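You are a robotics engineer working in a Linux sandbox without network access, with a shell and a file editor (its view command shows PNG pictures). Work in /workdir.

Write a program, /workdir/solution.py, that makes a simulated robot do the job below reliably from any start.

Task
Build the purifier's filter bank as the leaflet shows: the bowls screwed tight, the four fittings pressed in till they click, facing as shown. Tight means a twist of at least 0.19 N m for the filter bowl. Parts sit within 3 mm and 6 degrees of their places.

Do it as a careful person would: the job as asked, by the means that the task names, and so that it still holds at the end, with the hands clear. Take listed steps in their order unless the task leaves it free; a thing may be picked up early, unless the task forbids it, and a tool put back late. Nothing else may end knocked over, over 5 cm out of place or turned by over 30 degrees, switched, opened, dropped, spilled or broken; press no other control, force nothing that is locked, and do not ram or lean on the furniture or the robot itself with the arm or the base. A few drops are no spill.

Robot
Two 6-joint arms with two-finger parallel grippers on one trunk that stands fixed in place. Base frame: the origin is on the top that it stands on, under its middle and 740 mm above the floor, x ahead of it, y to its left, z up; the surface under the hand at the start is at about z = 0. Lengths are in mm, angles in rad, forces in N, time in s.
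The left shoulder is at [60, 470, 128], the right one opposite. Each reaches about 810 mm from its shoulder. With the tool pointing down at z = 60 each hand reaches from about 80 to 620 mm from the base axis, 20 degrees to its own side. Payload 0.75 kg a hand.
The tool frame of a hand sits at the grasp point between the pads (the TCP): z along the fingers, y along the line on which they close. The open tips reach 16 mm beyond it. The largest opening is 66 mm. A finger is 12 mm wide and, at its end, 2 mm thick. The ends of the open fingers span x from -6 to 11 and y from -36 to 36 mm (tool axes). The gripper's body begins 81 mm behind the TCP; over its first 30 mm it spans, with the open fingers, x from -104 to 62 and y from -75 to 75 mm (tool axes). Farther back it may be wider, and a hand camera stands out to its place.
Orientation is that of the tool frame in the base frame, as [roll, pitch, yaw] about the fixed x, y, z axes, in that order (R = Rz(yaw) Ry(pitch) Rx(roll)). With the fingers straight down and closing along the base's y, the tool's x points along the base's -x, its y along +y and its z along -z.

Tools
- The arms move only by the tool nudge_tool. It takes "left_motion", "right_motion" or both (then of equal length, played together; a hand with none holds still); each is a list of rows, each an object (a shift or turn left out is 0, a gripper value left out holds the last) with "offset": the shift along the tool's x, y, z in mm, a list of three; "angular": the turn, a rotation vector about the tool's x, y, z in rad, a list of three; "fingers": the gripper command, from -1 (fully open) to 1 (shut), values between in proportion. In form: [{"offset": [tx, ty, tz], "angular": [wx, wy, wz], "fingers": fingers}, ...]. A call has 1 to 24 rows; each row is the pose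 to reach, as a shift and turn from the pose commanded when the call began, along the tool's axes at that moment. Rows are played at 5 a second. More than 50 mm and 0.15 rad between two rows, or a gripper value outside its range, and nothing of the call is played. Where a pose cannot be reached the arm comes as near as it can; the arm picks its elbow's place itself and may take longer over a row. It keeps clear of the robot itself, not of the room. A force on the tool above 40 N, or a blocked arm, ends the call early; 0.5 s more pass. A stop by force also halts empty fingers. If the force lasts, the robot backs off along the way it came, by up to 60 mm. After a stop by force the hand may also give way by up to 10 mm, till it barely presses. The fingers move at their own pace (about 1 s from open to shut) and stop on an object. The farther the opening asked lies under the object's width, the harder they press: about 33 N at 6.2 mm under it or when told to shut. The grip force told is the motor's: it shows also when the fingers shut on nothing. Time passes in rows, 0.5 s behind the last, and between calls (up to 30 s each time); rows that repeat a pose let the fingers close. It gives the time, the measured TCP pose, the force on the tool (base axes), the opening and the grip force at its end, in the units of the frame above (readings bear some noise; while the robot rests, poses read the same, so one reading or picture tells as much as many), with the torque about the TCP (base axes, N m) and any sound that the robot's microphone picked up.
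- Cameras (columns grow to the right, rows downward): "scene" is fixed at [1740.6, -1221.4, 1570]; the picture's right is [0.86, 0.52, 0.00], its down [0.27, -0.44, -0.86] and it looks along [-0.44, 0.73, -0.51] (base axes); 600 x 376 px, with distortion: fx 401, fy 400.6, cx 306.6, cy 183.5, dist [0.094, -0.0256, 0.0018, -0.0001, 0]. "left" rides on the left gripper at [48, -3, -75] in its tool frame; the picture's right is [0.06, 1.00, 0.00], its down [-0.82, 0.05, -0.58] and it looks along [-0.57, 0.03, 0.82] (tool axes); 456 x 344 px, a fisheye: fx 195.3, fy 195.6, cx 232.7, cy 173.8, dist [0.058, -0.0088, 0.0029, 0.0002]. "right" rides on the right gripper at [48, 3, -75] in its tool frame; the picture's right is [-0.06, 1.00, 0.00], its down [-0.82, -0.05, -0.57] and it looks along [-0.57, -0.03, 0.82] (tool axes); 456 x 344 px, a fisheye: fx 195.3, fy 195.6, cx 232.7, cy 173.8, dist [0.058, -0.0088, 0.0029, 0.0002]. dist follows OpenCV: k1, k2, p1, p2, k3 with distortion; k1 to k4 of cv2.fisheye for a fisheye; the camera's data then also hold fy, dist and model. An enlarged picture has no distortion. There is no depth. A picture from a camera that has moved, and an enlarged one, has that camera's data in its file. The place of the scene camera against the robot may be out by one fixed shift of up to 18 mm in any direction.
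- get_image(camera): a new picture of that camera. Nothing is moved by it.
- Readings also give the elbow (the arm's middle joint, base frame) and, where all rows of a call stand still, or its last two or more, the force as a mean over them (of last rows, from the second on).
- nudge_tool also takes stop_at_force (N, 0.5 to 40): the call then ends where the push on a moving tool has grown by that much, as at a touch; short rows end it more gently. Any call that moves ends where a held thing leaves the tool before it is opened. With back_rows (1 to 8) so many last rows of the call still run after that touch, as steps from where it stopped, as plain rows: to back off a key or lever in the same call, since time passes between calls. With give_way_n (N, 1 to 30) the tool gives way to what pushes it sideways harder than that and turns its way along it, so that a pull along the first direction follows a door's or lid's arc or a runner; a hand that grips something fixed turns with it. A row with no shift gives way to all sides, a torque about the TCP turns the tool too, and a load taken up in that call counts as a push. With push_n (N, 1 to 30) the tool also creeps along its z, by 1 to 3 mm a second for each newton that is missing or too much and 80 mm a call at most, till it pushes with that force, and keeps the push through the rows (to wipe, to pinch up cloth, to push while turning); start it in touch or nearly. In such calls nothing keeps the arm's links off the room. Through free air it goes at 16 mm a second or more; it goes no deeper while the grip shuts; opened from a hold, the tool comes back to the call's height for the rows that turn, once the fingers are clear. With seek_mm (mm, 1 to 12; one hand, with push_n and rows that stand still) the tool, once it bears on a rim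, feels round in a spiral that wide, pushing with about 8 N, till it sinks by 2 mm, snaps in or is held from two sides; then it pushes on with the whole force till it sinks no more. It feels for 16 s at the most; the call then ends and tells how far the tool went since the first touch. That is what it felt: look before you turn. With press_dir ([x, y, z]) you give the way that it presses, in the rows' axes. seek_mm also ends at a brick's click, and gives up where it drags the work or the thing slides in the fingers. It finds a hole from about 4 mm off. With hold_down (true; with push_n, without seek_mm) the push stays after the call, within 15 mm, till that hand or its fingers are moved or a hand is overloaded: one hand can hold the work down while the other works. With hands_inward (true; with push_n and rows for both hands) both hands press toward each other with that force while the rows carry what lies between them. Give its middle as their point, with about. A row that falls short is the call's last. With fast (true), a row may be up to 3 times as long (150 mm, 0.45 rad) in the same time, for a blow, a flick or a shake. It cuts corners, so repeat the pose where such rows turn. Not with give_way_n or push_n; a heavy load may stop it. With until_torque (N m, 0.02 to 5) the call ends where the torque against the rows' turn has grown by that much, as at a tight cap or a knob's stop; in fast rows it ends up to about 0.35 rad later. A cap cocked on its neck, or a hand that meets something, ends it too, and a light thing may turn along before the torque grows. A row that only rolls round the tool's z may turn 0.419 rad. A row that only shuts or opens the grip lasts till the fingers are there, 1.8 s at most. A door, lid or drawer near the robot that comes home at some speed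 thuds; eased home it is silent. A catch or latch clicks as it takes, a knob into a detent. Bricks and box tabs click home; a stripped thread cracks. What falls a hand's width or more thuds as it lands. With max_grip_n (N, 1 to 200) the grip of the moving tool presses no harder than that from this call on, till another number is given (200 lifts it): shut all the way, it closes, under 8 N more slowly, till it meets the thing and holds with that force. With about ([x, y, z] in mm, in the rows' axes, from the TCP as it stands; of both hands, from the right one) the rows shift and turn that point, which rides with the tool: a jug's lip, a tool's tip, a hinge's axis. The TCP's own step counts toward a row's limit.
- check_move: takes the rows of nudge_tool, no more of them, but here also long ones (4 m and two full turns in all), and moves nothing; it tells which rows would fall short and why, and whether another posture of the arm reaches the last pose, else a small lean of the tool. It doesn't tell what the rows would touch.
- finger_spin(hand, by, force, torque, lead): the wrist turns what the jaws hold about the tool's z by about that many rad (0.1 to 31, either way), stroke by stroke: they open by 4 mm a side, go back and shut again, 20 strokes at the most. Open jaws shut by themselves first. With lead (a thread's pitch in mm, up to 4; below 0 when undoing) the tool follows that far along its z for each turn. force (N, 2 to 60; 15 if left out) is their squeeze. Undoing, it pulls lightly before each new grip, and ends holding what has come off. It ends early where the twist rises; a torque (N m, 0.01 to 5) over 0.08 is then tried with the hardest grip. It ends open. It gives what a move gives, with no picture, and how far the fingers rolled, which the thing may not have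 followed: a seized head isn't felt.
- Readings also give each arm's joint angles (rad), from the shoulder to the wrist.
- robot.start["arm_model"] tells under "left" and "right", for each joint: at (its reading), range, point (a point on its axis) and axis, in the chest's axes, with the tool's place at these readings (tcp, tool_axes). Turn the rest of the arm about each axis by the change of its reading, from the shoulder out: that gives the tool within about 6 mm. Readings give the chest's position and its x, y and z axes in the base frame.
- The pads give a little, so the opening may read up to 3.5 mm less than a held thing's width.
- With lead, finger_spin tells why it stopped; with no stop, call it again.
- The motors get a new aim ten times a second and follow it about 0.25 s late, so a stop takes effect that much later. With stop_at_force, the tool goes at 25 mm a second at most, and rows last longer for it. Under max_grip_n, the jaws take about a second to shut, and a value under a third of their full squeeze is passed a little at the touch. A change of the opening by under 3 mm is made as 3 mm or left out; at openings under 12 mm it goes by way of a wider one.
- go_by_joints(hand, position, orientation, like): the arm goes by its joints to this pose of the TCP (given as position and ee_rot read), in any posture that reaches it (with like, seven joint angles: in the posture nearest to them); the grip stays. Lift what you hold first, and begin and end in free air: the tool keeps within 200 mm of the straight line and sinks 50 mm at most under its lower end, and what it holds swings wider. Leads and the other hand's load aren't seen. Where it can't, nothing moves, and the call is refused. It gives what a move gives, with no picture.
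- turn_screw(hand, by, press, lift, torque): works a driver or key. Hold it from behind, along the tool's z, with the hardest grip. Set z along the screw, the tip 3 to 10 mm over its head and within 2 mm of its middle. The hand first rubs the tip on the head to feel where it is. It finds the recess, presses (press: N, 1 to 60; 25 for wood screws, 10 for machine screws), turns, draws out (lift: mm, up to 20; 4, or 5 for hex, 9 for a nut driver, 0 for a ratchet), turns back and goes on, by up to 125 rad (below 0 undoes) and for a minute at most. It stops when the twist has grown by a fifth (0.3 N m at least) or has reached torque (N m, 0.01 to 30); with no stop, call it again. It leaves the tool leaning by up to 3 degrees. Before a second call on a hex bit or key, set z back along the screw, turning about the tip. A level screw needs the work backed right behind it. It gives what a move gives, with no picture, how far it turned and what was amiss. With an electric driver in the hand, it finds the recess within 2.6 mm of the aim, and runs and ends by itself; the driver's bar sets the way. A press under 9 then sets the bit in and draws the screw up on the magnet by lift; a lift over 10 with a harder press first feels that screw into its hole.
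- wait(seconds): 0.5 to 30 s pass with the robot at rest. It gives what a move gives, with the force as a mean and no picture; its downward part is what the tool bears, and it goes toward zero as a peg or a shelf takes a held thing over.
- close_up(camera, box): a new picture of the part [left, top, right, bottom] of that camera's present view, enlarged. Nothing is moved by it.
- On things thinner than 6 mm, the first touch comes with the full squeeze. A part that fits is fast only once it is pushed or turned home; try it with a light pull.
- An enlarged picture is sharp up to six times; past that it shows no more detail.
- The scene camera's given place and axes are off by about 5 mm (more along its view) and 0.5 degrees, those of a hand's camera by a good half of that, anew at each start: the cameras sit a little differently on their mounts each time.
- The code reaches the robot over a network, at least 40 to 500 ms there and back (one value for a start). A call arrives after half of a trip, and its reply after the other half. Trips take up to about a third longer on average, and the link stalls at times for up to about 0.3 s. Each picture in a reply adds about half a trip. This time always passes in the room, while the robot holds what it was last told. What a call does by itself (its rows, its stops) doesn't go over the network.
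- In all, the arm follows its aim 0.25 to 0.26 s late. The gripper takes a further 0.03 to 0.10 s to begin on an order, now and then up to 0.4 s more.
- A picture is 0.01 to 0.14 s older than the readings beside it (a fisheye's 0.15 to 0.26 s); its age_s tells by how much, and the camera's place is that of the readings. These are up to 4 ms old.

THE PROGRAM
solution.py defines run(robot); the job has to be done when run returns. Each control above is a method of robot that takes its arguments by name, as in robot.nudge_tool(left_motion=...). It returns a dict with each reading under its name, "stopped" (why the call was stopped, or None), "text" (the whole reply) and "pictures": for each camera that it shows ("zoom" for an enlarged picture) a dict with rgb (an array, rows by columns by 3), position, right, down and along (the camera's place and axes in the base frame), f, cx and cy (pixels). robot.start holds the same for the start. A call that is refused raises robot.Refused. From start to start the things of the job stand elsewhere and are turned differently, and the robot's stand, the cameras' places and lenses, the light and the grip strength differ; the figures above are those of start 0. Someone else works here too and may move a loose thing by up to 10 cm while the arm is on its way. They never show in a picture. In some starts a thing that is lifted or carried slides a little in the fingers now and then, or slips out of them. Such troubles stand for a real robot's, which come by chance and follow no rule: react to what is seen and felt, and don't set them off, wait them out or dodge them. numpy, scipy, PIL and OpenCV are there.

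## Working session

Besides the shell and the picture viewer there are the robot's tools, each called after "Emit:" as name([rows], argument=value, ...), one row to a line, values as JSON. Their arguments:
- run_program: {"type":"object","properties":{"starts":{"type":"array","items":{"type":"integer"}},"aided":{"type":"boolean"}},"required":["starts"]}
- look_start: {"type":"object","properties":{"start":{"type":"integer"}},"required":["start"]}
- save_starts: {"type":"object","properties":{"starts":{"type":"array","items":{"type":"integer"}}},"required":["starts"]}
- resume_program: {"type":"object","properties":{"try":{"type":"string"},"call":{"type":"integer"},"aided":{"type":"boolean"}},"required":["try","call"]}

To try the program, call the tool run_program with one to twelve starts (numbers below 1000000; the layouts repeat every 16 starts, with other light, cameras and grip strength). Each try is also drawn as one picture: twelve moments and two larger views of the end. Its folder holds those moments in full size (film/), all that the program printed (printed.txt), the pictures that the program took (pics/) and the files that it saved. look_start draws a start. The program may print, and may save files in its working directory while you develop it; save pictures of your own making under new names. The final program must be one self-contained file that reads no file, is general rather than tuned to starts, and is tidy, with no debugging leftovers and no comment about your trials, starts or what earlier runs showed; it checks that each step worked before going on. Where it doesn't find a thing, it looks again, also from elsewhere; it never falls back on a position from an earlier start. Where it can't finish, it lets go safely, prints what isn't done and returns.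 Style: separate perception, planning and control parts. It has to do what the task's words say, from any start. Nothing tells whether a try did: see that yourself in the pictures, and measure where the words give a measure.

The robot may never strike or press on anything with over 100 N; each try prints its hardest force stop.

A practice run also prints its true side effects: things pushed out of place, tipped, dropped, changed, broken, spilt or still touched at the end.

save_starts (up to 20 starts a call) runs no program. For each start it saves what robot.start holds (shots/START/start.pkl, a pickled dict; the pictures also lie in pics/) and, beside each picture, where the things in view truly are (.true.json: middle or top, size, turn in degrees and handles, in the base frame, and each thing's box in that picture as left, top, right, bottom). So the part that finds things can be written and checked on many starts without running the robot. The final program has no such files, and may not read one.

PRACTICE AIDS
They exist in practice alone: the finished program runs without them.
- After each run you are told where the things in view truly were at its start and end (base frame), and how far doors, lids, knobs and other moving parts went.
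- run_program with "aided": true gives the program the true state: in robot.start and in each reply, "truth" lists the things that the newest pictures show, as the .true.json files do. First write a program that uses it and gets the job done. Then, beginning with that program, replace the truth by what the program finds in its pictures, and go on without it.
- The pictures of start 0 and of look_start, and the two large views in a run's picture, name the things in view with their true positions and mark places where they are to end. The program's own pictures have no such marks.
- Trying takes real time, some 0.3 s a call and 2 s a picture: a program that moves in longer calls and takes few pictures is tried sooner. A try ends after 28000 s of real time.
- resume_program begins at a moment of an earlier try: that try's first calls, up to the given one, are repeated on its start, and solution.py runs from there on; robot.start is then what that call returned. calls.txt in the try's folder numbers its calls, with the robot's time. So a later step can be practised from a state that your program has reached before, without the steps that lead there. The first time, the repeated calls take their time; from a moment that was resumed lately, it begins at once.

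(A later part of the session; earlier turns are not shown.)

```bash
cd /workdir && tail -n +201 runs/010_start0/out.txt | cut -c1-260; cat runs/010_start0/printed.txt | tail -20; cat dev/e5.py; cat dev/c1.py dev/c2.py
```

```text
[300] hover foot [-0.63 -1.77 49.25] tilt [0.09 0.53] F [1.4, -0.4, 3.4] op 16.4
[301] hover foot [-0.54 -2.15 47.46] tilt [-0.    0.53] F [2.2, -1.5, 8.1] op 16.4
[302] hover foot [-0.94 -2.22 45.76] tilt [0.07 0.55] F [-6.0, 4.3, 8.0] op 16.4
[303] try foot [ 0.63 -3.22 45.44] tilt [-0.08  1.23] F [3.0, -0.1, 17.8] op 16.4
[304] hover foot [ 0.9  -2.32 45.98] tilt [-0.18  0.37] F [-7.4, 2.7, 4.9] op 16.4
[305] hover foot [-0.05 -0.05 46.22] tilt [-0.32  0.13] F [2.8, -4.0, 4.2] op 16.4
[306] hover foot [ 0.57 -0.71 45.65] tilt [0.19 0.75] F [0.1, 0.5, 13.0] op 16.4
[307] try foot [ 1.26 -1.77 45.56] tilt [-0.09  0.95] F [-2.8, 6.0, 16.7] op 16.4
[308] hover foot [ 1.31 -1.32 45.71] tilt [-0.2   0.04] F [1.7, -1.1, 9.3] op 16.4
[309] hover foot [ 0.72 -0.47 45.73] tilt [-0.53  0.29] F [9.6, -8.5, 6.6] op 16.4
[310] hover foot [ 0.56 -0.57 45.57] tilt [-0.02  0.55] F [-2.0, 3.1, 11.8] op 16.4
[311] try foot [ 0.61 -0.82 45.48] tilt [-0.16  1.16] F [4.4, -0.6, 20.4] op 16.4
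[312] hover foot [-0.49  0.59 45.72] tilt [-0.1   0.12] F [-5.3, 3.0, 6.6] op 16.4
[313] hover foot [ 0.16  0.3  45.91] tilt [ 0.1  -0.03] F [-7.8, 6.6, 10.1] op 16.4
[314] hover foot [-0.08  0.13 45.6 ] tilt [-0.15  0.51] F [7.4, -3.2, 16.8] op 16.4
[315] try foot [ 1.16 -1.13 45.68] tilt [-0.27  0.95] F [-6.9, 5.9, 15.6] op 16.4
[316] down foot [ 1.64 -1.51 45.58] tilt [-0.34  0.85] F [-4.3, 6.9, 16.9] op 16.4
[316] before foot [ 1.64 -1.51 45.58] tilt [-0.34  0.85] F [-4.3, 6.9, 16.9] op 16.4
[317] press 4 foot [ 1.74 -1.36 45.53] tilt [-0.48  0.1 ] F [-3.7, 1.5, 11.8] op 16.4
[317] before foot [ 1.74 -1.36 45.53] tilt [-0.48  0.1 ] F [-3.7, 1.5, 11.8] op 16.4
[318] press 8 foot [ 1.6  -1.22 45.35] tilt [-0.49 -0.1 ] F [-2.8, -0.4, 19.5] op 16.4
[318] before foot [ 1.6  -1.22 45.35] tilt [-0.49 -0.1 ] F [-2.8, -0.4, 19.5] op 16.4
[319] press 12 foot [ 1.66 -1.03 45.29] tilt [-0.82 -0.36] F [-4.7, 0.9, 21.9] op 16.4
[319] before foot [ 1.66 -1.03 45.29] tilt [-0.82 -0.36] F [-4.7, 0.9, 21.9] op 16.4
[320] press 16 foot [ 1.64 -1.01 45.08] tilt [-0.75 -0.41] F [8.1, -6.4, 33.7] op 16.4
[320] before foot [ 1.64 -1.01 45.08] tilt [-0.75 -0.41] F [8.1, -6.4, 33.7] op 16.4
[321] press 22 foot [ 1.38 -0.72 44.8 ] tilt [-0.82 -0.5 ] F [2.4, -4.9, 36.6] op 16.4
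[321] before foot [ 1.38 -0.72 44.8 ] tilt [-0.82 -0.5 ] F [2.4, -4.9, 36.6] op 16.4
[322] STOPPED nudge_tool stopped in row 2 (left hand): the force on the tool passed its limit at 48 N (the readings are from after the stop); the commanded pose is now the measured one
[322] TEXT ['stops so far: 1, the hardest at 48 N', 'stopped in row 2 (left hand): the force on the tool passed its limit at 48 N (the readings are from after the stop); the commanded pose is now the measured one']
[322] Traceback (most recent call last):
  File "solution.py", line 843, in g
    try: f(robot)
         ~^^^^^^^
  File "solution.py", line 996, in run
    h,hold=put(L,kind,hold,head,np.array(PORTS[port]),38,31,-120*DEG,high=110,yaw=yaw,forces=(4,8,12,16,22,28)); release(L,30); head=flat(h)
           ~~~^^^^^^^^^^^^^^^^^^^^^^^^^^^^^^^^^^^^^^^^^^^^^^^^^^^^^^^^^^^^^^^^^^^^^^^^^^^^^^^^^^^^^^^^^^^^^^^^^
  File "solution.py", line 942, in put
    arm.play([u]*4); rep(f'press {F}')
    ~~~~~~~~^^^^^^^
  File "solution.py", line 773, in play
    self.send(poses, opening, **options)
    ~~~~~~~~~^^^^^^^^^^^^^^^^^^^^^^^^^^^
  File "solution.py", line 762, in send
    raise Stopped(reply["stopped"])
<run_path>.Stopped: stopped in row 2 (left hand): the force on the tool passed its limit at 48 N (the readings are from after the stop); the commanded pose is now the measured one

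[322] real time 1246 cpu 6 pictures 33
EXCEPTION
def aimed(arm,target,heading,lean,roll,dist):
    while True:
        R=tool_axes(bearing(target-arm.kinematics.shoulder)+heading,lean)@turn(Z*roll)
        t=Pose(target-R[:,2]*dist,R)
        if arm.kinematics.stretch(t)<580 or lean>1.1: return t
        lean+=0.03
def calib(link,L,R):
    S=[]; head=None
    for arm,sg in ((L,1),(R,-1)):
        arm.travel(Pose([350,sg*430,300],tool_axes(0,0.1)))
    for arm,sg in ((L,1),(R,-1)):
        t=np.array([460,0,40.]) if head is None else head.at([0,0,40])
        for i,(hd,lean,roll,dist) in enumerate([(.5,.15,.2,230),(.7,.55,0,190),(0,.75,.6,190),(-.3,.3,-.3,130),(-.1,.1,.9,130),(.6,.3,-.6,130)]):
            arm.move(aimed(arm,t,sg*hd,lean,-sg*roll,dist),rest=2)
            hp=head or upright([460,0,0])
            v=arm.look(hp.at([[x,y,40] for x in (-55,60) for y in (-135,135)]),45 if i==0 else 15)
            res=None
            if i>=2:
                b=Body(HEAD,head,spread_of(4,4,4,.02,.02,.02)); f=fit_body(v,b,(),(14,10,6,4,3))
                if f.share>0.55: res=b,f
            if res is None: res=find_head(v); say('search')
            if res is None or res[1].share<0.5: say('not found'); continue
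            b,f=res
            S.append(Sighting.of(arm.model,v.q,v,b,f))
            head,mis=calibrate([L.model,R.model],S,head or upright(b.pose.p*[1,1,0],b.pose.yaw)); t=head.at([0,0,40])
            say(arm.side,i,'q',v.q,f.count,round(f.share,2),'seen',b.pose.p,'head',head.p,round(head.yaw/DEG,2),np.array(mis))
        arm.move(Pose([350,sg*330,280],tool_axes(-sg*.4,0.2)))
    for a in (L,R): say(a.side,a.model.errors[:8]/DEG,a.model.errors[8:11],a.model.errors[11:]/DEG)
    return head
def corners(body,grow=2):
    P=np.vstack([np.array([a,b]) for a,b,r in body.shape.solids]); r=max(r for a,b,r in body.shape.solids)+grow
    return body.pose.at(np.vstack([P+d*r for d in (X,-X,Y,-Y)]+[P+Z*4,P-Z*4]))
def near(link,name,p):
    r=link.readings if 'truth' in link.readings else link.robot.start
    c=[t for t in tr(r,name)] or tr(link.robot.start,name)
    t=min(c,key=lambda t:np.linalg.norm(np.array(t['centre'][:2])-p[:2])); return t
def show(link,cam,name):
    r=link.call('get_image',camera=cam)
    say('TRUTH',[(t['name'],t['centre'],t['yaw'],t['tilt'],t['foot_top_z']) for t in r['truth'] if name in t['name'] and abs(t['centre'][1]+30)<170])
def tool_at(point,heading,lean,pad):
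    R=tool_axes(heading,lean); return Pose(point-R@[2,0,pad],R)
def pick(arm,kind,p,gz,pad,lean,heading=None,yaw=0,others=(),force=None,width=None):
    b=Body(kind.shape,upright(p,yaw),spread_of(4,4,1.5,0,0,.1 if kind in(INLET,OUTLET,GAUGE) else 0))
    hd=bearing(b.pose.p-arm.kinematics.shoulder) if heading is None else heading
    g=lambda: tool_at(b.pose.at([0,0,gz]),hd,lean,pad)
    pre=g().shifted(Z*(kind.height-gz+30))
    op=min(66,(width or 2*kind.radius)+16)
    up=arm.tool.shifted(Z*max(0,200-arm.tool.p[2]))
    arm.move(up,pre.shifted(Z*max(0,190-pre.p[2])),pre,rest=2,opening=op)
    v=arm.look(corners(b),14); f=fit_body(v,b,[Body(HOLDER,b.pose)] if p[2]>5 else (),(24,16,10,6,4,3,3)); say(kind.name,'seen',b.pose.p,round(b.pose.yaw/DEG,1),f.count,round(f.share,2))
    arm.move(g().shifted(Z*max(12,kind.height-gz+8)),speed=80); arm.move(g().shifted(Z*3),speed=50); arm.settle(g(),g().p,1.2)
    say('at grasp',g().twist_to(arm.tool)[:3])
    arm.grip(0,rows=4,**({'max_grip_n':force} if force else {})); say('gripped',arm.opening,arm.reading('finger_force'),g().twist_to(arm.tool)[:3])
    hold=arm.tool.inverse()@b.pose; hold.p[1]-=(hold.at([0,0,gz]))[1]
    return hold
def see(arm,kind,hold,head,seat,others=()):
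    b=Body(kind.shape,arm.tool@hold)
    v=arm.look(np.vstack([corners(b),head.at(seat+[[35,0,10],[-35,0,10],[0,35,10],[0,-35,10]])]),10)
    b=Body(kind.shape,v.tool@hold); b.spread=spread_about(v.tool,b.pose.p,2,.7,2,.02,.05,.03)
    f=fit_body(v,b,(),(14,10,6,4,3,3))
    h=Body(HEAD,head,spread_of(3,3,.7,.003,.003,.015)); fh=fit_body(v,h,[b]+list(others),(14,10,6,4,3,3))
    new=v.tool.inverse()@b.pose
    say('in hand',hold.twist_to(new)*[1,1,1,57,57,57],f.count,round(f.share,2),'head',head.twist_to(h.pose)*[1,1,1,57,57,57],fh.count,round(fh.share,2))
    return new,h.pose,v
def put(arm,kind,hold,head,xy,z_entry,z_end,heading,others=(),high=150,yaw=None,forces=(4,8,14),tube=None):
    def goal(h,hold,z):
        part=h@upright([*xy,z],yaw or 0)
        t=part@hold.inverse()
        if yaw is None: t=t.turned_about(part.p,part.axis*wrap(heading-bearing(np.cross(t.R[:,1],Z))))
        return t
    now=arm.tool; part=now@hold
    arm.move(now.shifted(Z*20),speed=50,free=False)
    arm.move(now.shifted(Z*(high-part.p[2])),goal(head,hold,max(high,z_entry+20)),rest=1)
    arm.move(goal(head,hold,z_entry+14),speed=90,rest=2)
    hold,h,v=see(arm,kind,hold,head,np.array([*xy,30.]),others)
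    if tube is not None:
        tb=Body(TUBE.shape,h@upright([*xy,24])); tb.spread=spread_about(tb.pose,tb.pose.p,.3,.3,1.5,.015,.015,0)
        f=fit_body(v,tb,[Body(kind.shape,v.tool@hold)]+[o for o in others if o is not tube],(10,6,4,3)); d=h.local(tb.pose.at([0,0,96])); say('tube top',d-[*xy,0],f.count,round(f.share,2)); xy=d[:2]
    def rep(tag):
        p=h.inverse()@arm.tool@hold
        say(tag,'foot',p.p-[*xy,0],'tilt',p.axis[:2]*57,'F',arm.reading('wrist_force'),'op',arm.opening)
        return p.p[2]
    for attempt in range(4):
        for dz in (8,4,3):
            arm.move(goal(h,hold,z_entry+dz),speed=40); rep('hover')
        arm.move(goal(h,hold,z_entry-6),speed=25,free=False)
        if rep('try')<z_entry-2.5: break
    z=z_entry-6
    while z>z_end:
        z=max(z_end,z-20); arm.move(goal(h,hold,z),speed=40,free=False); rep('down')
    for F in forces:
        q=arm.model.readings(goal(h,hold,rep('before')))
        u=q-arm.sag+arm.give(q,(arm.tool@hold).p,-Z*F); u[1]+=arm.BAND[1]
        arm.play([u]*4); rep(f'press {F}')
    return h,hold
def release(arm,op,back=40):
    arm.move(arm.tool,free=False)
    arm.grip(op,rows=2); t=arm.tool
    arm.move(t.shifted(Z*back),speed=60)
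@recorded
def run(robot):
    link=Link(robot); L=Arm(link,'left'); R=Arm(link,'right')
    head=calib(link,L,R); off=(head.p-tr(robot.start,'filter head')[0]['centre'])*[1,1,0]
    P=lambda n,i,z=4: np.array([*tr(robot.start,n)[i]['centre'][:2],z])+off
    xy=np.array(SOCKETS[1]); flat=lambda h: upright(h.p*[1,1,0],h.yaw)
    hL=bearing(head.at([*xy,0])-L.kinematics.shoulder); hR=bearing(head.at([*xy,0])-R.kinematics.shoulder)
    def photo(arm,hd):
        arm.move(tool_at(head.at([*xy,200]),hd,.5,0).shifted(-30*turn(Z*hd)[:,0]),rest=2,opening=66)
        arm.look(head.at([[x,y,z] for x in (-55,60) for y in (-70,70) for z in (24,130)]),5)
    def home(arm,sg): arm.move(arm.tool.shifted(Z*max(0,200-arm.tool.p[2])),Pose([350,sg*330,260],tool_axes(-sg*.4,0.2)))
    hold=pick(L,TUBE,P('core tube',0),84,3,.4)
    h,hold=put(L,TUBE,hold,head,xy,47,24,hL,high=115); release(L,32); head=flat(h); photo(L,hL); show(link,'left','tube')
    tube=Body(TUBE.shape,head@upright([*xy,24]))
    hold=pick(L,SEAL,P('rubber seal',0),5.5,12,.4)
    h,hold=put(L,SEAL,hold,head,xy,120,62,hL,[tube],high=140,forces=(),tube=tube); release(L,46,80); head=flat(h); photo(L,hL); show(link,'left','seal')
    home(L,1)
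    hold=pick(R,CARBON,P('carbon cartridge',0),66,3,.4)
    h,hold=put(R,CARBON,hold,head,xy,120,33,hR,[tube],high=135,forces=(4,8),tube=tube); release(R,52,50); head=flat(h); photo(R,hR); show(link,'right','cartridge')
    cart=Body(CARBON.shape,head@upright([*xy,33]))
    hold=pick(R,CAP,P('end cap',2),7.5,11,.4)
    h,hold=put(R,CAP,hold,head,xy,120,112,hR,[tube,cart],high=150,tube=tube); release(R,48); head=flat(h); photo(R,hR); show(link,'right','cap')
    hold=pick(R,BOWL,P('filter bowl',2),96,3,.5)
    h,hold=put(R,BOWL,hold,head,xy,126,50,hR,[tube,cart],high=135,forces=())
    hold,h,v=see(R,BOWL,hold,h,np.array([*xy,30.]),[cart])
    say('MARK bowl above the collar',h.p,h.yaw,'hold',hold.p.tolist(),hold.R.tolist())
    def rep(tag):
        p=h.inverse()@R.tool@hold
        say(tag,'foot',p.p-[*xy,0],'tilt',p.axis[:2]*57,'yaw',round(p.yaw/DEG),'F',R.reading('wrist_force'),R.reading('ft_torque'),'op',R.opening); return p
    def goal(z,hd):
        part=h@upright([*xy,z]); t=part@hold.inverse()
        return t.turned_about(part.p,part.axis*wrap(hd-bearing(np.cross(t.R[:,1],Z))))
    for z in (46,43,43,38,33,28): R.move(goal(z,hR),speed=30,free=z>42); rep('in')
    for stroke in range(7):
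        z=rep('start').p[2]
        hs=np.linspace(hR+(.7 if stroke else 0),hR-.7,5)[1:]
        for hd in hs:
            R.move(*[goal(z-5,a) for a in (hd+.17,hd)],speed=120,free=False); z=rep('turn').p[2]
            if abs(R.reading('ft_torque')[2])>.35: break
        else:
            R.move(goal(z,hd),free=False); R.grip(66,rows=2); show(link,'right','bowl')
            R.move(*[goal(z,a) for a in np.linspace(hd,hR+.7,9)],speed=180); R.settle(goal(z,hR+.7),goal(z,hR+.7).p,1.2); R.grip(0,rows=3)
            continue
        break
    release(R,66,50); photo(R,hR); show(link,'right','l'); home(R,-1)
    seal=P('rubber seal',1); ex=unit(P('rubber seal',1)-P('core tube',1)); ey=np.cross(Z,ex)
    for kind,y,gz,port,yaw in ((OUTLET,-30,31,3,90*DEG),(STOPPER,-82,23,2,None)):
        hold=pick(L,kind,seal+ex*85+ey*y+Z*2,gz,9,.25 if yaw else .85,heading=bearing(ex)-90*DEG if yaw else -60*DEG,yaw=bearing(ex)+90*DEG)
        h,hold=put(L,kind,hold,head,np.array(PORTS[port]),38,31,-120*DEG,high=110,yaw=yaw,forces=(4,8,12,16,22,28)); release(L,30); head=flat(h)
        L.look(head.at([[46+x,PORTS[port][1]+y,z] for x in (-15,15) for y in (-25,25) for z in (24,70)]),5); show(link,'left','e')
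    home(L,1)
def aimed(arm,target,heading,lean,roll,dist):
    while True:
        R=tool_axes(bearing(target-arm.kinematics.shoulder)+heading,lean)@turn(Z*roll)
        t=Pose(target-R[:,2]*dist,R)
        if arm.kinematics.stretch(t)<580 or lean>1.1: return t
        lean+=0.03
def calib(link,L,R):
    S=[]; head=None
    for arm,sg in ((L,1),(R,-1)):
        arm.travel(Pose([350,sg*430,300],tool_axes(0,0.1)))
    for arm,sg in ((L,1),(R,-1)):
        t=np.array([460,0,40.]) if head is None else head.at([0,0,40])
        for i,(hd,lean,roll,dist) in enumerate([(.5,.15,.2,230),(.7,.55,0,190),(0,.75,.6,190),(-.3,.3,-.3,130),(-.1,.1,.9,130),(.6,.3,-.6,130)]):
            arm.move(aimed(arm,t,sg*hd,lean,-sg*roll,dist),rest=2)
            hp=head or upright([460,0,0])
            v=arm.look(hp.at([[x,y,40] for x in (-55,60) for y in (-135,135)]),45 if i==0 else 15)
            res=None
            if i>=2:
                b=Body(HEAD,head,spread_of(4,4,4,.02,.02,.02)); f=fit_body(v,b,(),(14,10,6,4,3))
                if f.share>0.55: res=b,f
            if res is None: res=find_head(v); say('search')
            if res is None or res[1].share<0.5: say('not found'); continue
            b,f=res
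            S.append(Sighting.of(arm.model,v.q,v,b,f))
            head,mis=calibrate([L.model,R.model],S,head or upright(b.pose.p*[1,1,0],b.pose.yaw)); t=head.at([0,0,40])
            say(arm.side,i,'q',v.q,f.count,round(f.share,2),'seen',b.pose.p,'head',head.p,round(head.yaw/DEG,2),np.array(mis))
        arm.move(Pose([350,sg*330,280],tool_axes(-sg*.4,0.2)))
    for a in (L,R): say(a.side,a.model.errors[:8]/DEG,a.model.errors[8:11],a.model.errors[11:]/DEG)
    return head
def corners(body,grow=2):
    P=np.vstack([np.array([a,b]) for a,b,r in body.shape.solids]); r=max(r for a,b,r in body.shape.solids)+grow
    return body.pose.at(np.vstack([P+d*r for d in (X,-X,Y,-Y)]+[P+Z*4,P-Z*4]))
def near(link,name,p):
    r=link.readings if 'truth' in link.readings else link.robot.start
    c=[t for t in tr(r,name)] or tr(link.robot.start,name)
    t=min(c,key=lambda t:np.linalg.norm(np.array(t['centre'][:2])-p[:2])); return t
def show(link,cam,name):
    r=link.call('get_image',camera=cam)
    say('TRUTH',[(t['name'],t['centre'],t['yaw'],t['tilt'],t['foot_top_z']) for t in r['truth'] if name in t['name'] and abs(t['centre'][1]+30)<170])
def tool_at(point,heading,lean,pad):
    R=tool_axes(heading,lean); return Pose(point-R@[2,0,pad],R)
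def pick(arm,kind,p,gz,pad,lean,heading=None,yaw=0,others=(),force=None,width=None):
    b=Body(kind.shape,upright(p,yaw),spread_of(4,4,1.5,0,0,.1 if kind in(INLET,OUTLET,GAUGE) else 0))
    hd=bearing(b.pose.p-arm.kinematics.shoulder) if heading is None else heading
    g=lambda: tool_at(b.pose.at([0,0,gz]),hd,lean,pad)
    pre=g().shifted(Z*(kind.height-gz+30))
    op=min(66,(width or 2*kind.radius)+16)
    up=arm.tool.shifted(Z*max(0,200-arm.tool.p[2]))
    arm.move(up,pre.shifted(Z*max(0,190-pre.p[2])),pre,rest=2,opening=op)
    v=arm.look(corners(b),14); f=fit_body(v,b,[Body(HOLDER,b.pose)] if p[2]>5 else (),(24,16,10,6,4,3,3)); say(kind.name,'seen',b.pose.p,round(b.pose.yaw/DEG,1),f.count,round(f.share,2))
    arm.move(g().shifted(Z*max(12,kind.height-gz+8)),speed=80); arm.move(g().shifted(Z*3),speed=50); arm.settle(g(),g().p,1.2)
    say('at grasp',g().twist_to(arm.tool)[:3])
    arm.grip(0,rows=4,**({'max_grip_n':force} if force else {})); say('gripped',arm.opening,arm.reading('finger_force'),g().twist_to(arm.tool)[:3])
    hold=arm.tool.inverse()@b.pose; hold.p[1]-=(hold.at([0,0,gz]))[1]
    return hold
def see(arm,kind,hold,head,seat,others=()):
    b=Body(kind.shape,arm.tool@hold)
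    v=arm.look(np.vstack([corners(b),head.at(seat+[[35,0,10],[-35,0,10],[0,35,10],[0,-35,10]])]),10)
    b=Body(kind.shape,v.tool@hold); b.spread=spread_about(v.tool,b.pose.p,2,.7,2,.02,.05,.03)
    f=fit_body(v,b,(),(14,10,6,4,3,3))
    h=Body(HEAD,head,spread_of(3,3,.7,.003,.003,.015)); fh=fit_body(v,h,[b]+list(others),(14,10,6,4,3,3))
    new=v.tool.inverse()@b.pose
    say('in hand',hold.twist_to(new)*[1,1,1,57,57,57],f.count,round(f.share,2),'head',head.twist_to(h.pose)*[1,1,1,57,57,57],fh.count,round(fh.share,2))
    return new,h.pose,v
def put(arm,kind,hold,head,xy,z_entry,z_end,heading,others=(),high=150,yaw=None,forces=(4,8,14),tube=None):
    def goal(h,hold,z):
        part=h@upright([*xy,z],yaw or 0)
        t=part@hold.inverse()
        if yaw is None: t=t.turned_about(part.p,part.axis*wrap(heading-bearing(np.cross(t.R[:,1],Z))))
        return t
    now=arm.tool; part=now@hold
    arm.move(now.shifted(Z*20),speed=50,free=False)
    arm.move(now.shifted(Z*(high-part.p[2])),goal(head,hold,max(high,z_entry+20)),rest=1)
    arm.move(goal(head,hold,z_entry+14),speed=90,rest=2)
    hold,h,v=see(arm,kind,hold,head,np.array([*xy,30.]),others)
    if tube is not None:
        tb=Body(TUBE.shape,h@upright([*xy,24])); tb.spread=spread_about(tb.pose,tb.pose.p,.3,.3,1.5,.015,.015,0)
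        f=fit_body(v,tb,[Body(kind.shape,v.tool@hold)]+[o for o in others if o is not tube],(10,6,4,3)); d=h.local(tb.pose.at([0,0,96])); say('tube top',d-[*xy,0],f.count,round(f.share,2)); xy=d[:2]
    def rep(tag):
        p=h.inverse()@arm.tool@hold
        say(tag,'foot',p.p-[*xy,0],'tilt',p.axis[:2]*57,'F',arm.reading('wrist_force'),'op',arm.opening)
        return p.p[2]
    for attempt in range(4):
        for dz in (8,4,3):
            arm.move(goal(h,hold,z_entry+dz),speed=40); rep('hover')
        arm.move(goal(h,hold,z_entry-6),speed=25,free=False)
        if rep('try')<z_entry-2.5: break
    z=z_entry-6
    while z>z_end:
        z=max(z_end,z-20); arm.move(goal(h,hold,z),speed=40,free=False); rep('down')
    for F in forces:
        q=arm.model.readings(goal(h,hold,rep('before')))
        u=q-arm.sag+arm.give(q,(arm.tool@hold).p,-Z*F); u[1]+=arm.BAND[1]
        arm.play([u]*4); rep(f'press {F}')
    return h,hold
def release(arm,op,back=40):
    arm.move(arm.tool,free=False)
    arm.grip(op,rows=2); t=arm.tool
    arm.move(t.shifted(Z*back),speed=60)
```

View /workdir/runs/010_start0/film.png

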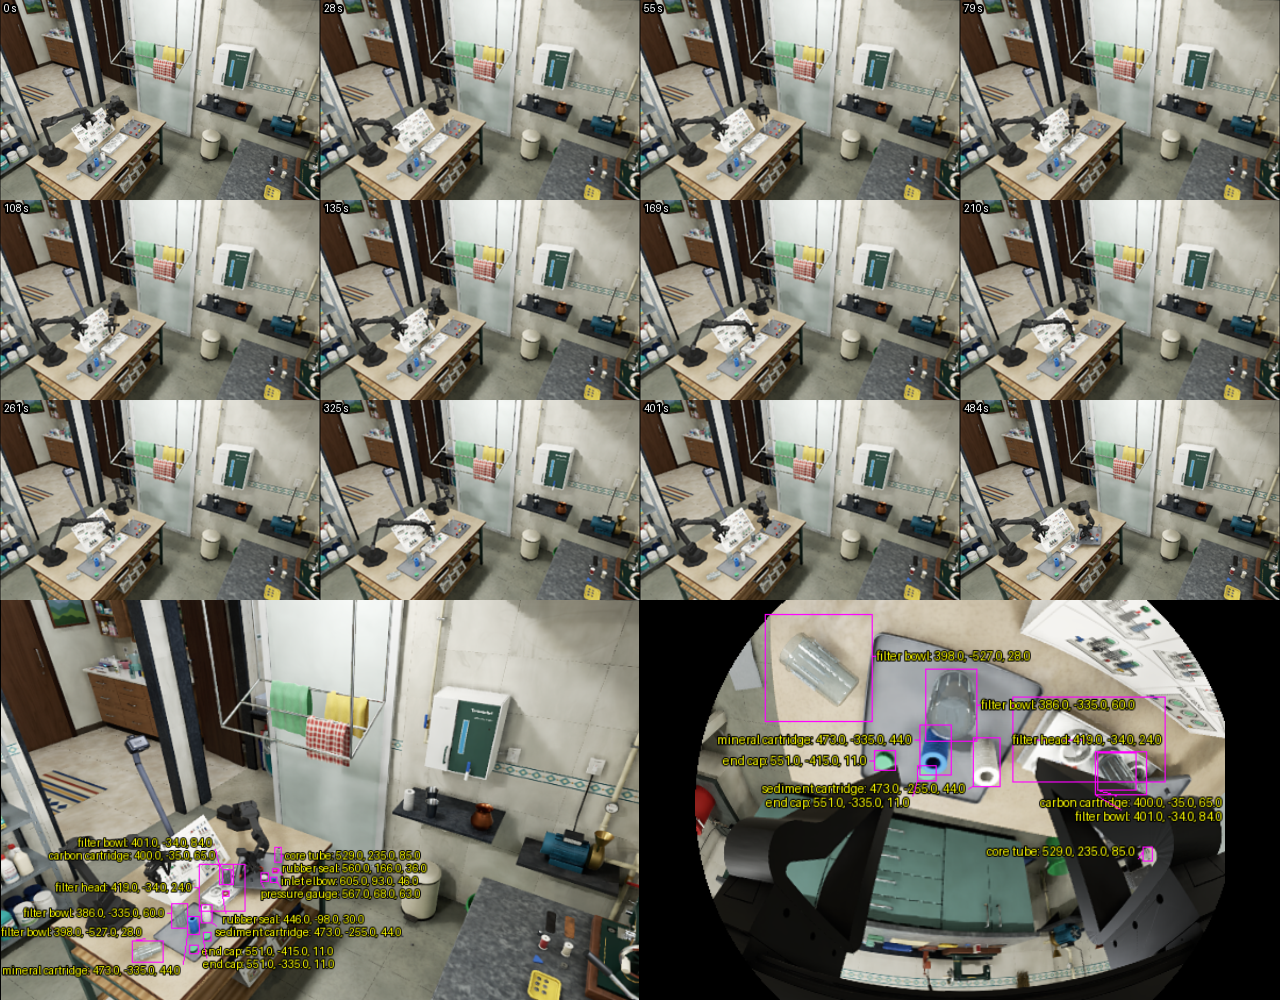

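```bash
cd /workdir && cat src/00_head.py src/10_geometry.py src/20_models.py
```

```text
"""Builds the purifier's filter bank with two soft, roughly calibrated arms.

The file has five parts: geometry, models of the things, perception, control and
planning, followed by the job itself. Lengths are in mm, angles in rad.
"""
from dataclasses import dataclass, field

import cv2
import numpy as np
from scipy.ndimage import gaussian_filter1d, maximum_filter
from scipy.optimize import least_squares
from scipy.spatial.transform import Rotation

cv2.setNumThreads(1)
# ======================================================================================
# Geometry
# ======================================================================================

X, Y, Z = np.eye(3)
DEG = np.pi / 180


def turn(vector):
    """The rotation matrix of a rotation vector."""
    return cv2.Rodrigues(np.asarray(vector, float))[0]


def turn_vector(matrix):
    return Rotation.from_matrix(matrix).as_rotvec()


def unit(v):
    return v / (np.linalg.norm(v, axis=-1, keepdims=True) + 1e-12)


def wrap(angle):
    return (angle + np.pi) % (2 * np.pi) - np.pi


def bearing(v):
    return float(np.arctan2(v[1], v[0]))


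def turn_between(a, b):
    """The shortest rotation that takes the unit vector a to b."""
    axis = np.cross(a, b)
    return turn(unit(axis) * np.arctan2(np.linalg.norm(axis), a @ b))


class Pose:
    """A place p and axes R (as columns)."""

    def __init__(self, p=(0, 0, 0), R=np.eye(3)):
        self.p, self.R = np.array(p, float), np.array(R, float)

    def __matmul__(self, other):
        return Pose(self.at(other.p), self.R @ other.R)

    def at(self, points):
        return np.asarray(points, float) @ self.R.T + self.p

    def local(self, points):
        return (np.asarray(points, float) - self.p) @ self.R

    def inverse(self):
        return Pose(-self.R.T @ self.p, self.R.T)

    def shifted(self, step):
        return Pose(self.p + step, self.R)

    def twisted(self, twist):
        """Shifted by twist[:3] and turned about its own origin by twist[3:]."""
        return Pose(self.p + twist[:3], turn(twist[3:]) @ self.R)

    def twist_to(self, other):
        return np.r_[other.p - self.p, turn_vector(other.R @ self.R.T)]

    def turned_about(self, point, vector):
        R = turn(vector)
        return Pose(point + R @ (self.p - point), R @ self.R)

    @property
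    def axis(self):
        return self.R[:, 2]

    @property
    def yaw(self):
        return bearing(self.R[:, 0])


def upright(p, yaw=0.0):
    return Pose(p, turn(Z * yaw))


def tool_axes(heading, lean):
    """Tool axes with level jaws, the fingers leaning from straight down toward a heading."""
    return turn(Z * heading) @ turn(Y * (np.pi - lean))


class Kinematics:
    """One arm: waist, shoulder, elbow, forearm roll, wrist pitch and wrist roll."""

    UPPER = np.array([60.0, 0.0, 300.0])
    FORE = 300.0
    HAND = 199.7
    LOW = np.array([-3.05, -1.81, 0.22, -3.05, -1.83, -3.05])
    HIGH = np.array([3.05, 1.22, 3.10, 3.05, 2.19, 3.05])

    def __init__(self, shoulder):
        self.shoulder = np.array(shoulder, float)

    def chain(self, q):
        """The tool's pose, and each joint's axis with a point on it."""
        waist = turn(Z * q[0])
        upper = waist @ turn(Y * q[1])
        fore = upper @ turn(Y * q[2])
        rolled = fore @ turn(Z * q[3])
        pitched = rolled @ turn(Y * q[4])
        elbow = self.shoulder + upper @ self.UPPER
        wrist = elbow + fore[:, 2] * self.FORE
        tool = Pose(wrist + pitched[:, 2] * self.HAND, pitched @ turn(Z * q[5]))
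        axes = np.array([Z, waist[:, 1], waist[:, 1], fore[:, 2], rolled[:, 1], pitched[:, 2]])
        return tool, axes, np.array([self.shoulder, self.shoulder, elbow, wrist, wrist, wrist])

    def forward(self, q):
        return self.chain(q)[0]

    def jacobian(self, q, point):
        _, axes, points = self.chain(q)
        return np.vstack([np.cross(axes, point - points).T, axes.T])

    def stretch(self, tool):
        """How far the wrist is from the shoulder."""
        return float(np.linalg.norm(tool.p - self.HAND * tool.axis - self.shoulder))

    def inverse(self, tool):
        """Joint angles with the elbow up and the wrist unflipped; the arm is stretched
        out toward a pose that lies too far off."""
        wrist = tool.p - self.HAND * tool.axis - self.shoulder
        upper, crank = np.linalg.norm(self.UPPER), np.arctan2(self.UPPER[0], self.UPPER[2])
        cosine = (wrist @ wrist - upper ** 2 - self.FORE ** 2) / (2 * upper * self.FORE)
        bend = np.arccos(np.clip(cosine, -1, 1))
        lift = np.arctan2(self.FORE * np.sin(bend), upper + self.FORE * np.cos(bend))
        q = [bearing(wrist), np.arctan2(np.hypot(*wrist[:2]), wrist[2]) - lift - crank, bend + crank]
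        M = (turn(Z * q[0]) @ turn(Y * (q[1] + q[2]))).T @ tool.R
        return np.array(q + [bearing(M[:, 2]), np.arccos(np.clip(M[2, 2], -1, 1)), np.arctan2(M[2, 1], -M[2, 0])])
# ======================================================================================
# Models of the things
# ======================================================================================


def across(axis):
    """Two unit vectors at right angles to an axis and to each other."""
    first = unit(np.cross(axis, X if abs(axis[0]) < 0.8 else Y))
    return first, np.cross(axis, first)


@dataclass
class Shape:
    """What a thing looks like, in its own frame: the edges to look for and the cylinders
    that hide what lies behind them."""

    rims: list = field(default_factory=list)     # (middle, axis, radius)
    walls: list = field(default_factory=list)    # (one end, other end, radius)
    lines: list = field(default_factory=list)    # (one end, other end)
    solids: list = field(default_factory=list)   # (one end, other end, radius)

    def rim(self, z, radius, xy=(0, 0)):
        self.rims.append((np.array([*xy, z], float), Z, radius))
        return self

    def wall(self, low, high, radius, xy=(0, 0)):
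        self.walls.append((np.array([*xy, low], float), np.array([*xy, high], float), radius))
        return self

    def solid(self, low, high, radius, xy=(0, 0)):
        self.solids.append((np.array([*xy, low], float), np.array([*xy, high], float), radius))
        return self

    def drum(self, a, b, radius):
        """A solid cylinder with its outline, along any axis."""
        a, b = np.array(a, float), np.array(b, float)
        axis = unit(b - a)
        self.rims += [(a, axis, radius), (b, axis, radius)]
        self.walls.append((a, b, radius))
        self.solids.append((a + 0.3 * axis, b - 0.3 * axis, radius - 0.1))
        return self

    def line(self, a, b):
        self.lines.append((np.array(a, float), np.array(b, float)))
        return self

    def edges(self, eye, spacing):
        """Points on the edges as seen from an eye, with the edges' directions."""
        points, tangents = [], []

        def add_line(a, b):
            count = max(2, int(np.linalg.norm(b - a) / spacing))
            points.append(a + np.outer((np.arange(count) + 0.5) / count, b - a))
            tangents.append(np.tile(unit(b - a), (count, 1)))

        for middle, axis, radius in self.rims:
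            u, v = across(axis)
            angles = np.linspace(0, 2 * np.pi, max(16, int(2 * np.pi * radius / spacing)), endpoint=False)
            cos, sin = np.cos(angles)[:, None], np.sin(angles)[:, None]
            points.append(middle + radius * (cos * u + sin * v))
            tangents.append(cos * v - sin * u)
        for a, b, radius in self.walls:
            axis = unit(b - a)
            toward = (eye - a) - axis * ((eye - a) @ axis)
            ratio = radius / (np.linalg.norm(toward) + 1e-9)
            if ratio < 1:
                side = np.cross(axis, unit(toward)) * np.sqrt(1 - ratio ** 2)
                for sign in (-1, 1):
                    out = radius * (unit(toward) * ratio + sign * side)
                    add_line(a + out, b + out)
        for a, b in self.lines:
            add_line(a, b)
        return np.vstack(points), np.vstack(tangents)

    def hides(self, points, eye, margin):
        """Which points lie behind the thing's solids, each grown by a margin."""
        hidden = np.zeros(len(points), bool)
        for a, b, radius in self.solids:
            axis, length = unit(b - a), np.linalg.norm(b - a)
            start, step = points - a, eye - points
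            height, climb = start @ axis, step @ axis + 1e-9
            start, step = start - np.outer(height, axis), step - np.outer(climb, axis)
            ends = np.array([-margin - height, length + margin - height]) / climb
            first, last = np.maximum(ends.min(0), 0), np.minimum(ends.max(0), 1)
            nearest = np.clip(-(start * step).sum(1) / ((step * step).sum(1) + 1e-9), first, last)
            gap = np.linalg.norm(start + nearest[:, None] * step, axis=1)
            hidden |= (first < last) & (gap < radius + margin)
        return hidden


# The head's frame has its origin on the table, x toward the ports and y from IN to OUT.
SOCKETS = [(-17.0, y) for y in (-82.0, 0.0, 82.0)]
PORTS = [(46.1, y) for y in (-123.0, -41.0, 41.0, 123.0)]
DECK, COLLAR_TOP, PEG_TOP, PORT_TOP = 24.0, 40.0, 47.0, 38.2
TRAY_TOP = 4.0


def head_shape():
    shape = Shape().line((62.5, -135, DECK), (62.5, 135, DECK))
    for xy in SOCKETS:
        shape.rim(COLLAR_TOP, 32.8, xy).rim(COLLAR_TOP, 27.55, xy)
        shape.rim(PEG_TOP, 3.75, xy).wall(38, 44, 5.54, xy).solid(DECK, PEG_TOP - 1.5, 5.5, xy)
    for xy in PORTS:
        shape.rim(PORT_TOP, 4.87, xy).rim(PORT_TOP, 10.35, xy).solid(DECK, PORT_TOP, 10.35, xy)
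    return shape


HEAD = head_shape()


def sleeve(height, radius, bore, chamfer):
    """A hollow cylinder whose bore is chamfered at both ends."""
    shape = Shape().wall(1, height - 1, radius).solid(chamfer + 0.3, height - chamfer - 0.3, radius - 0.1)
    return shape.rim(0.5, radius).rim(height - 0.5, radius).rim(chamfer, bore).rim(height - chamfer, bore)


def stem():
    return Shape().drum((0, 0, 1), (0, 0, 12), 4.0)


def elbow_shape():
    shape = stem().drum((0, 0, 12), (0, 0, 36), 8.0).rim(38, 6.0)
    return shape.drum((8, 0, 29), (20.7, 0, 29), 7.5).drum((21.5, 0, 29), (23.5, 0, 29), 6.2)


def gauge_shape():
    shape = stem().drum((-6.7, 0, 42), (8.3, 0, 42), 19.0).solid(12, 24, 7.0)
    shape.rims.append((np.array([-8.8, 0, 42]), X, 17.05))
    return shape


def bowl_shape():
    shape = Shape().rim(0, 25.6).wall(1, 15, 25.6).rim(15, 29).rim(19, 29).wall(72, 107, 26.1)
    return shape.rim(108, 26.1).rim(112, 22.2).solid(1, 107, 25.4)


@dataclass(eq=False)
class Kind:
    """A kind of part. Its frame has the origin at the middle of its lower end, z up."""

    name: str
    shape: Shape
    colour: str
    height: float
    radius: float


TUBE = Kind("core tube", sleeve(96, 8.9, 5.85, 0.8), "grey", 96, 9)
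SEAL = Kind("rubber seal", sleeve(9.3, 16, 9.6, 1.35), "red", 9.3, 16)
SEDIMENT, CARBON, MINERAL = (Kind(f"{name} cartridge", sleeve(79, 19, 9.75, 1.55), colour, 79, 19)
                             for name, colour in (("sediment", "white"), ("carbon", "black"), ("mineral", "blue")))
CAP = Kind("end cap", Shape().drum((0, 0, 0.3), (0, 0, 12.75), 17).rim(14, 15.8), "green", 14, 17)
BOWL = Kind("filter bowl", bowl_shape(), "clear", 112, 26)
INLET = Kind("inlet elbow", elbow_shape(), "blue", 38, 8)
OUTLET = Kind("outlet elbow", elbow_shape(), "yellow", 38, 8)
GAUGE = Kind("pressure gauge", gauge_shape(), "black", 61, 8.5)
STOPPER = Kind("flush stopper", stem().drum((0, 0, 12), (0, 0, 28.7), 9.0).rim(30, 7.8), "red", 30, 9)
HOLDER = Shape().drum((0, 0, -2), (0, 0, 12.3), 9.0)


@dataclass(eq=False)
class Body:
    """A shape at a pose. The columns of spread are the twists by which it may be off."""

    shape: Shape
    pose: Pose
    spread: np.ndarray = field(default_factory=lambda: np.zeros((6, 0)))


def spread_of(*sigmas):
    """A spread with independent errors along and about the base axes."""
    return np.diag(sigmas)[:, np.array(sigmas) > 0]


def spread_about(frame, origin, *sigmas):
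    """The spread of a body at an origin, with errors along and about another frame's axes."""
    shifts = [np.r_[axis, 0, 0, 0] for axis in frame.R.T]
    turns = [np.r_[np.cross(axis, origin - frame.p), axis] for axis in frame.R.T]
    return np.array(shifts + turns).T * sigmas


# --------------------------------------------------------------------------------------
# The hand, in the tool's frame
# --------------------------------------------------------------------------------------

# Sections of a finger: z, least and greatest x, and its inner and outer face beyond the opening.
FINGER = np.array([[15.5, -2.5, 7.5, 0.0, 2.0], [0.0, -9.0, 12.0, 1.3, 9.5], [-35.0, -24.0, 21.0, 4.3, 25.0],
                   [-50.0, -29.0, 30.0, 5.6, 29.0], [-60.0, -24.0, 26.0, 6.5, 29.0], [-75.0, -19.0, 22.0, 6.5, 29.0]])
FINGER_TIP = np.array([2.5, 0.0, 15.5])
# Boxes round the rail, its plate, the two cameras and the wrist: the spans of x, y and z.
HAND_BOXES = [((-18, 18), (-75, 75), (-102, -75)), ((-32, 30), (-45, 45), (-104, -94)),
              ((37, 61), (-11, 11), (-94, -73)), ((-112, -58), (-22, 22), (-140, -96)),
              ((-38, 28), (-30, 30), (-200, -104))]


def finger_section(z, opening, side, grown=0.0, count=2):
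    low, high, inner, outer = (np.interp(-z, -FINGER[:, 0], column) for column in FINGER.T[1:])
    return np.array([[x, side * (opening / 2 + y), z] for x in np.linspace(low - grown, high + grown, count)
                     for y in (inner - grown, outer + grown)])


def box_points(spans, step):
    """Points on the faces of a box."""
    axes = [np.linspace(low, high, int((high - low) / step) + 2) for low, high in spans]
    grid = np.stack(np.meshgrid(*axes, indexing="ij"), axis=-1).reshape(-1, 3)
    return grid[((grid == grid.min(0)) | (grid == grid.max(0))).any(1)]


def hand_points(opening):
    """Points on the hand, each with the room that it needs round it."""
    fingers = np.vstack([finger_section(z, opening, side, count=3)
                         for z in (15.5, 8, 0, -10, -20, -35, -50, -62) for side in (-1, 1)])
    body = np.vstack([box_points(spans, 17 if spans[2][0] > -150 else 34) for spans in HAND_BOXES])
    return np.vstack([fingers, body]), np.r_[np.interp(-fingers[:, 2], [-15, 40], [0.5, 3]), np.full(len(body), 4.0)]
```

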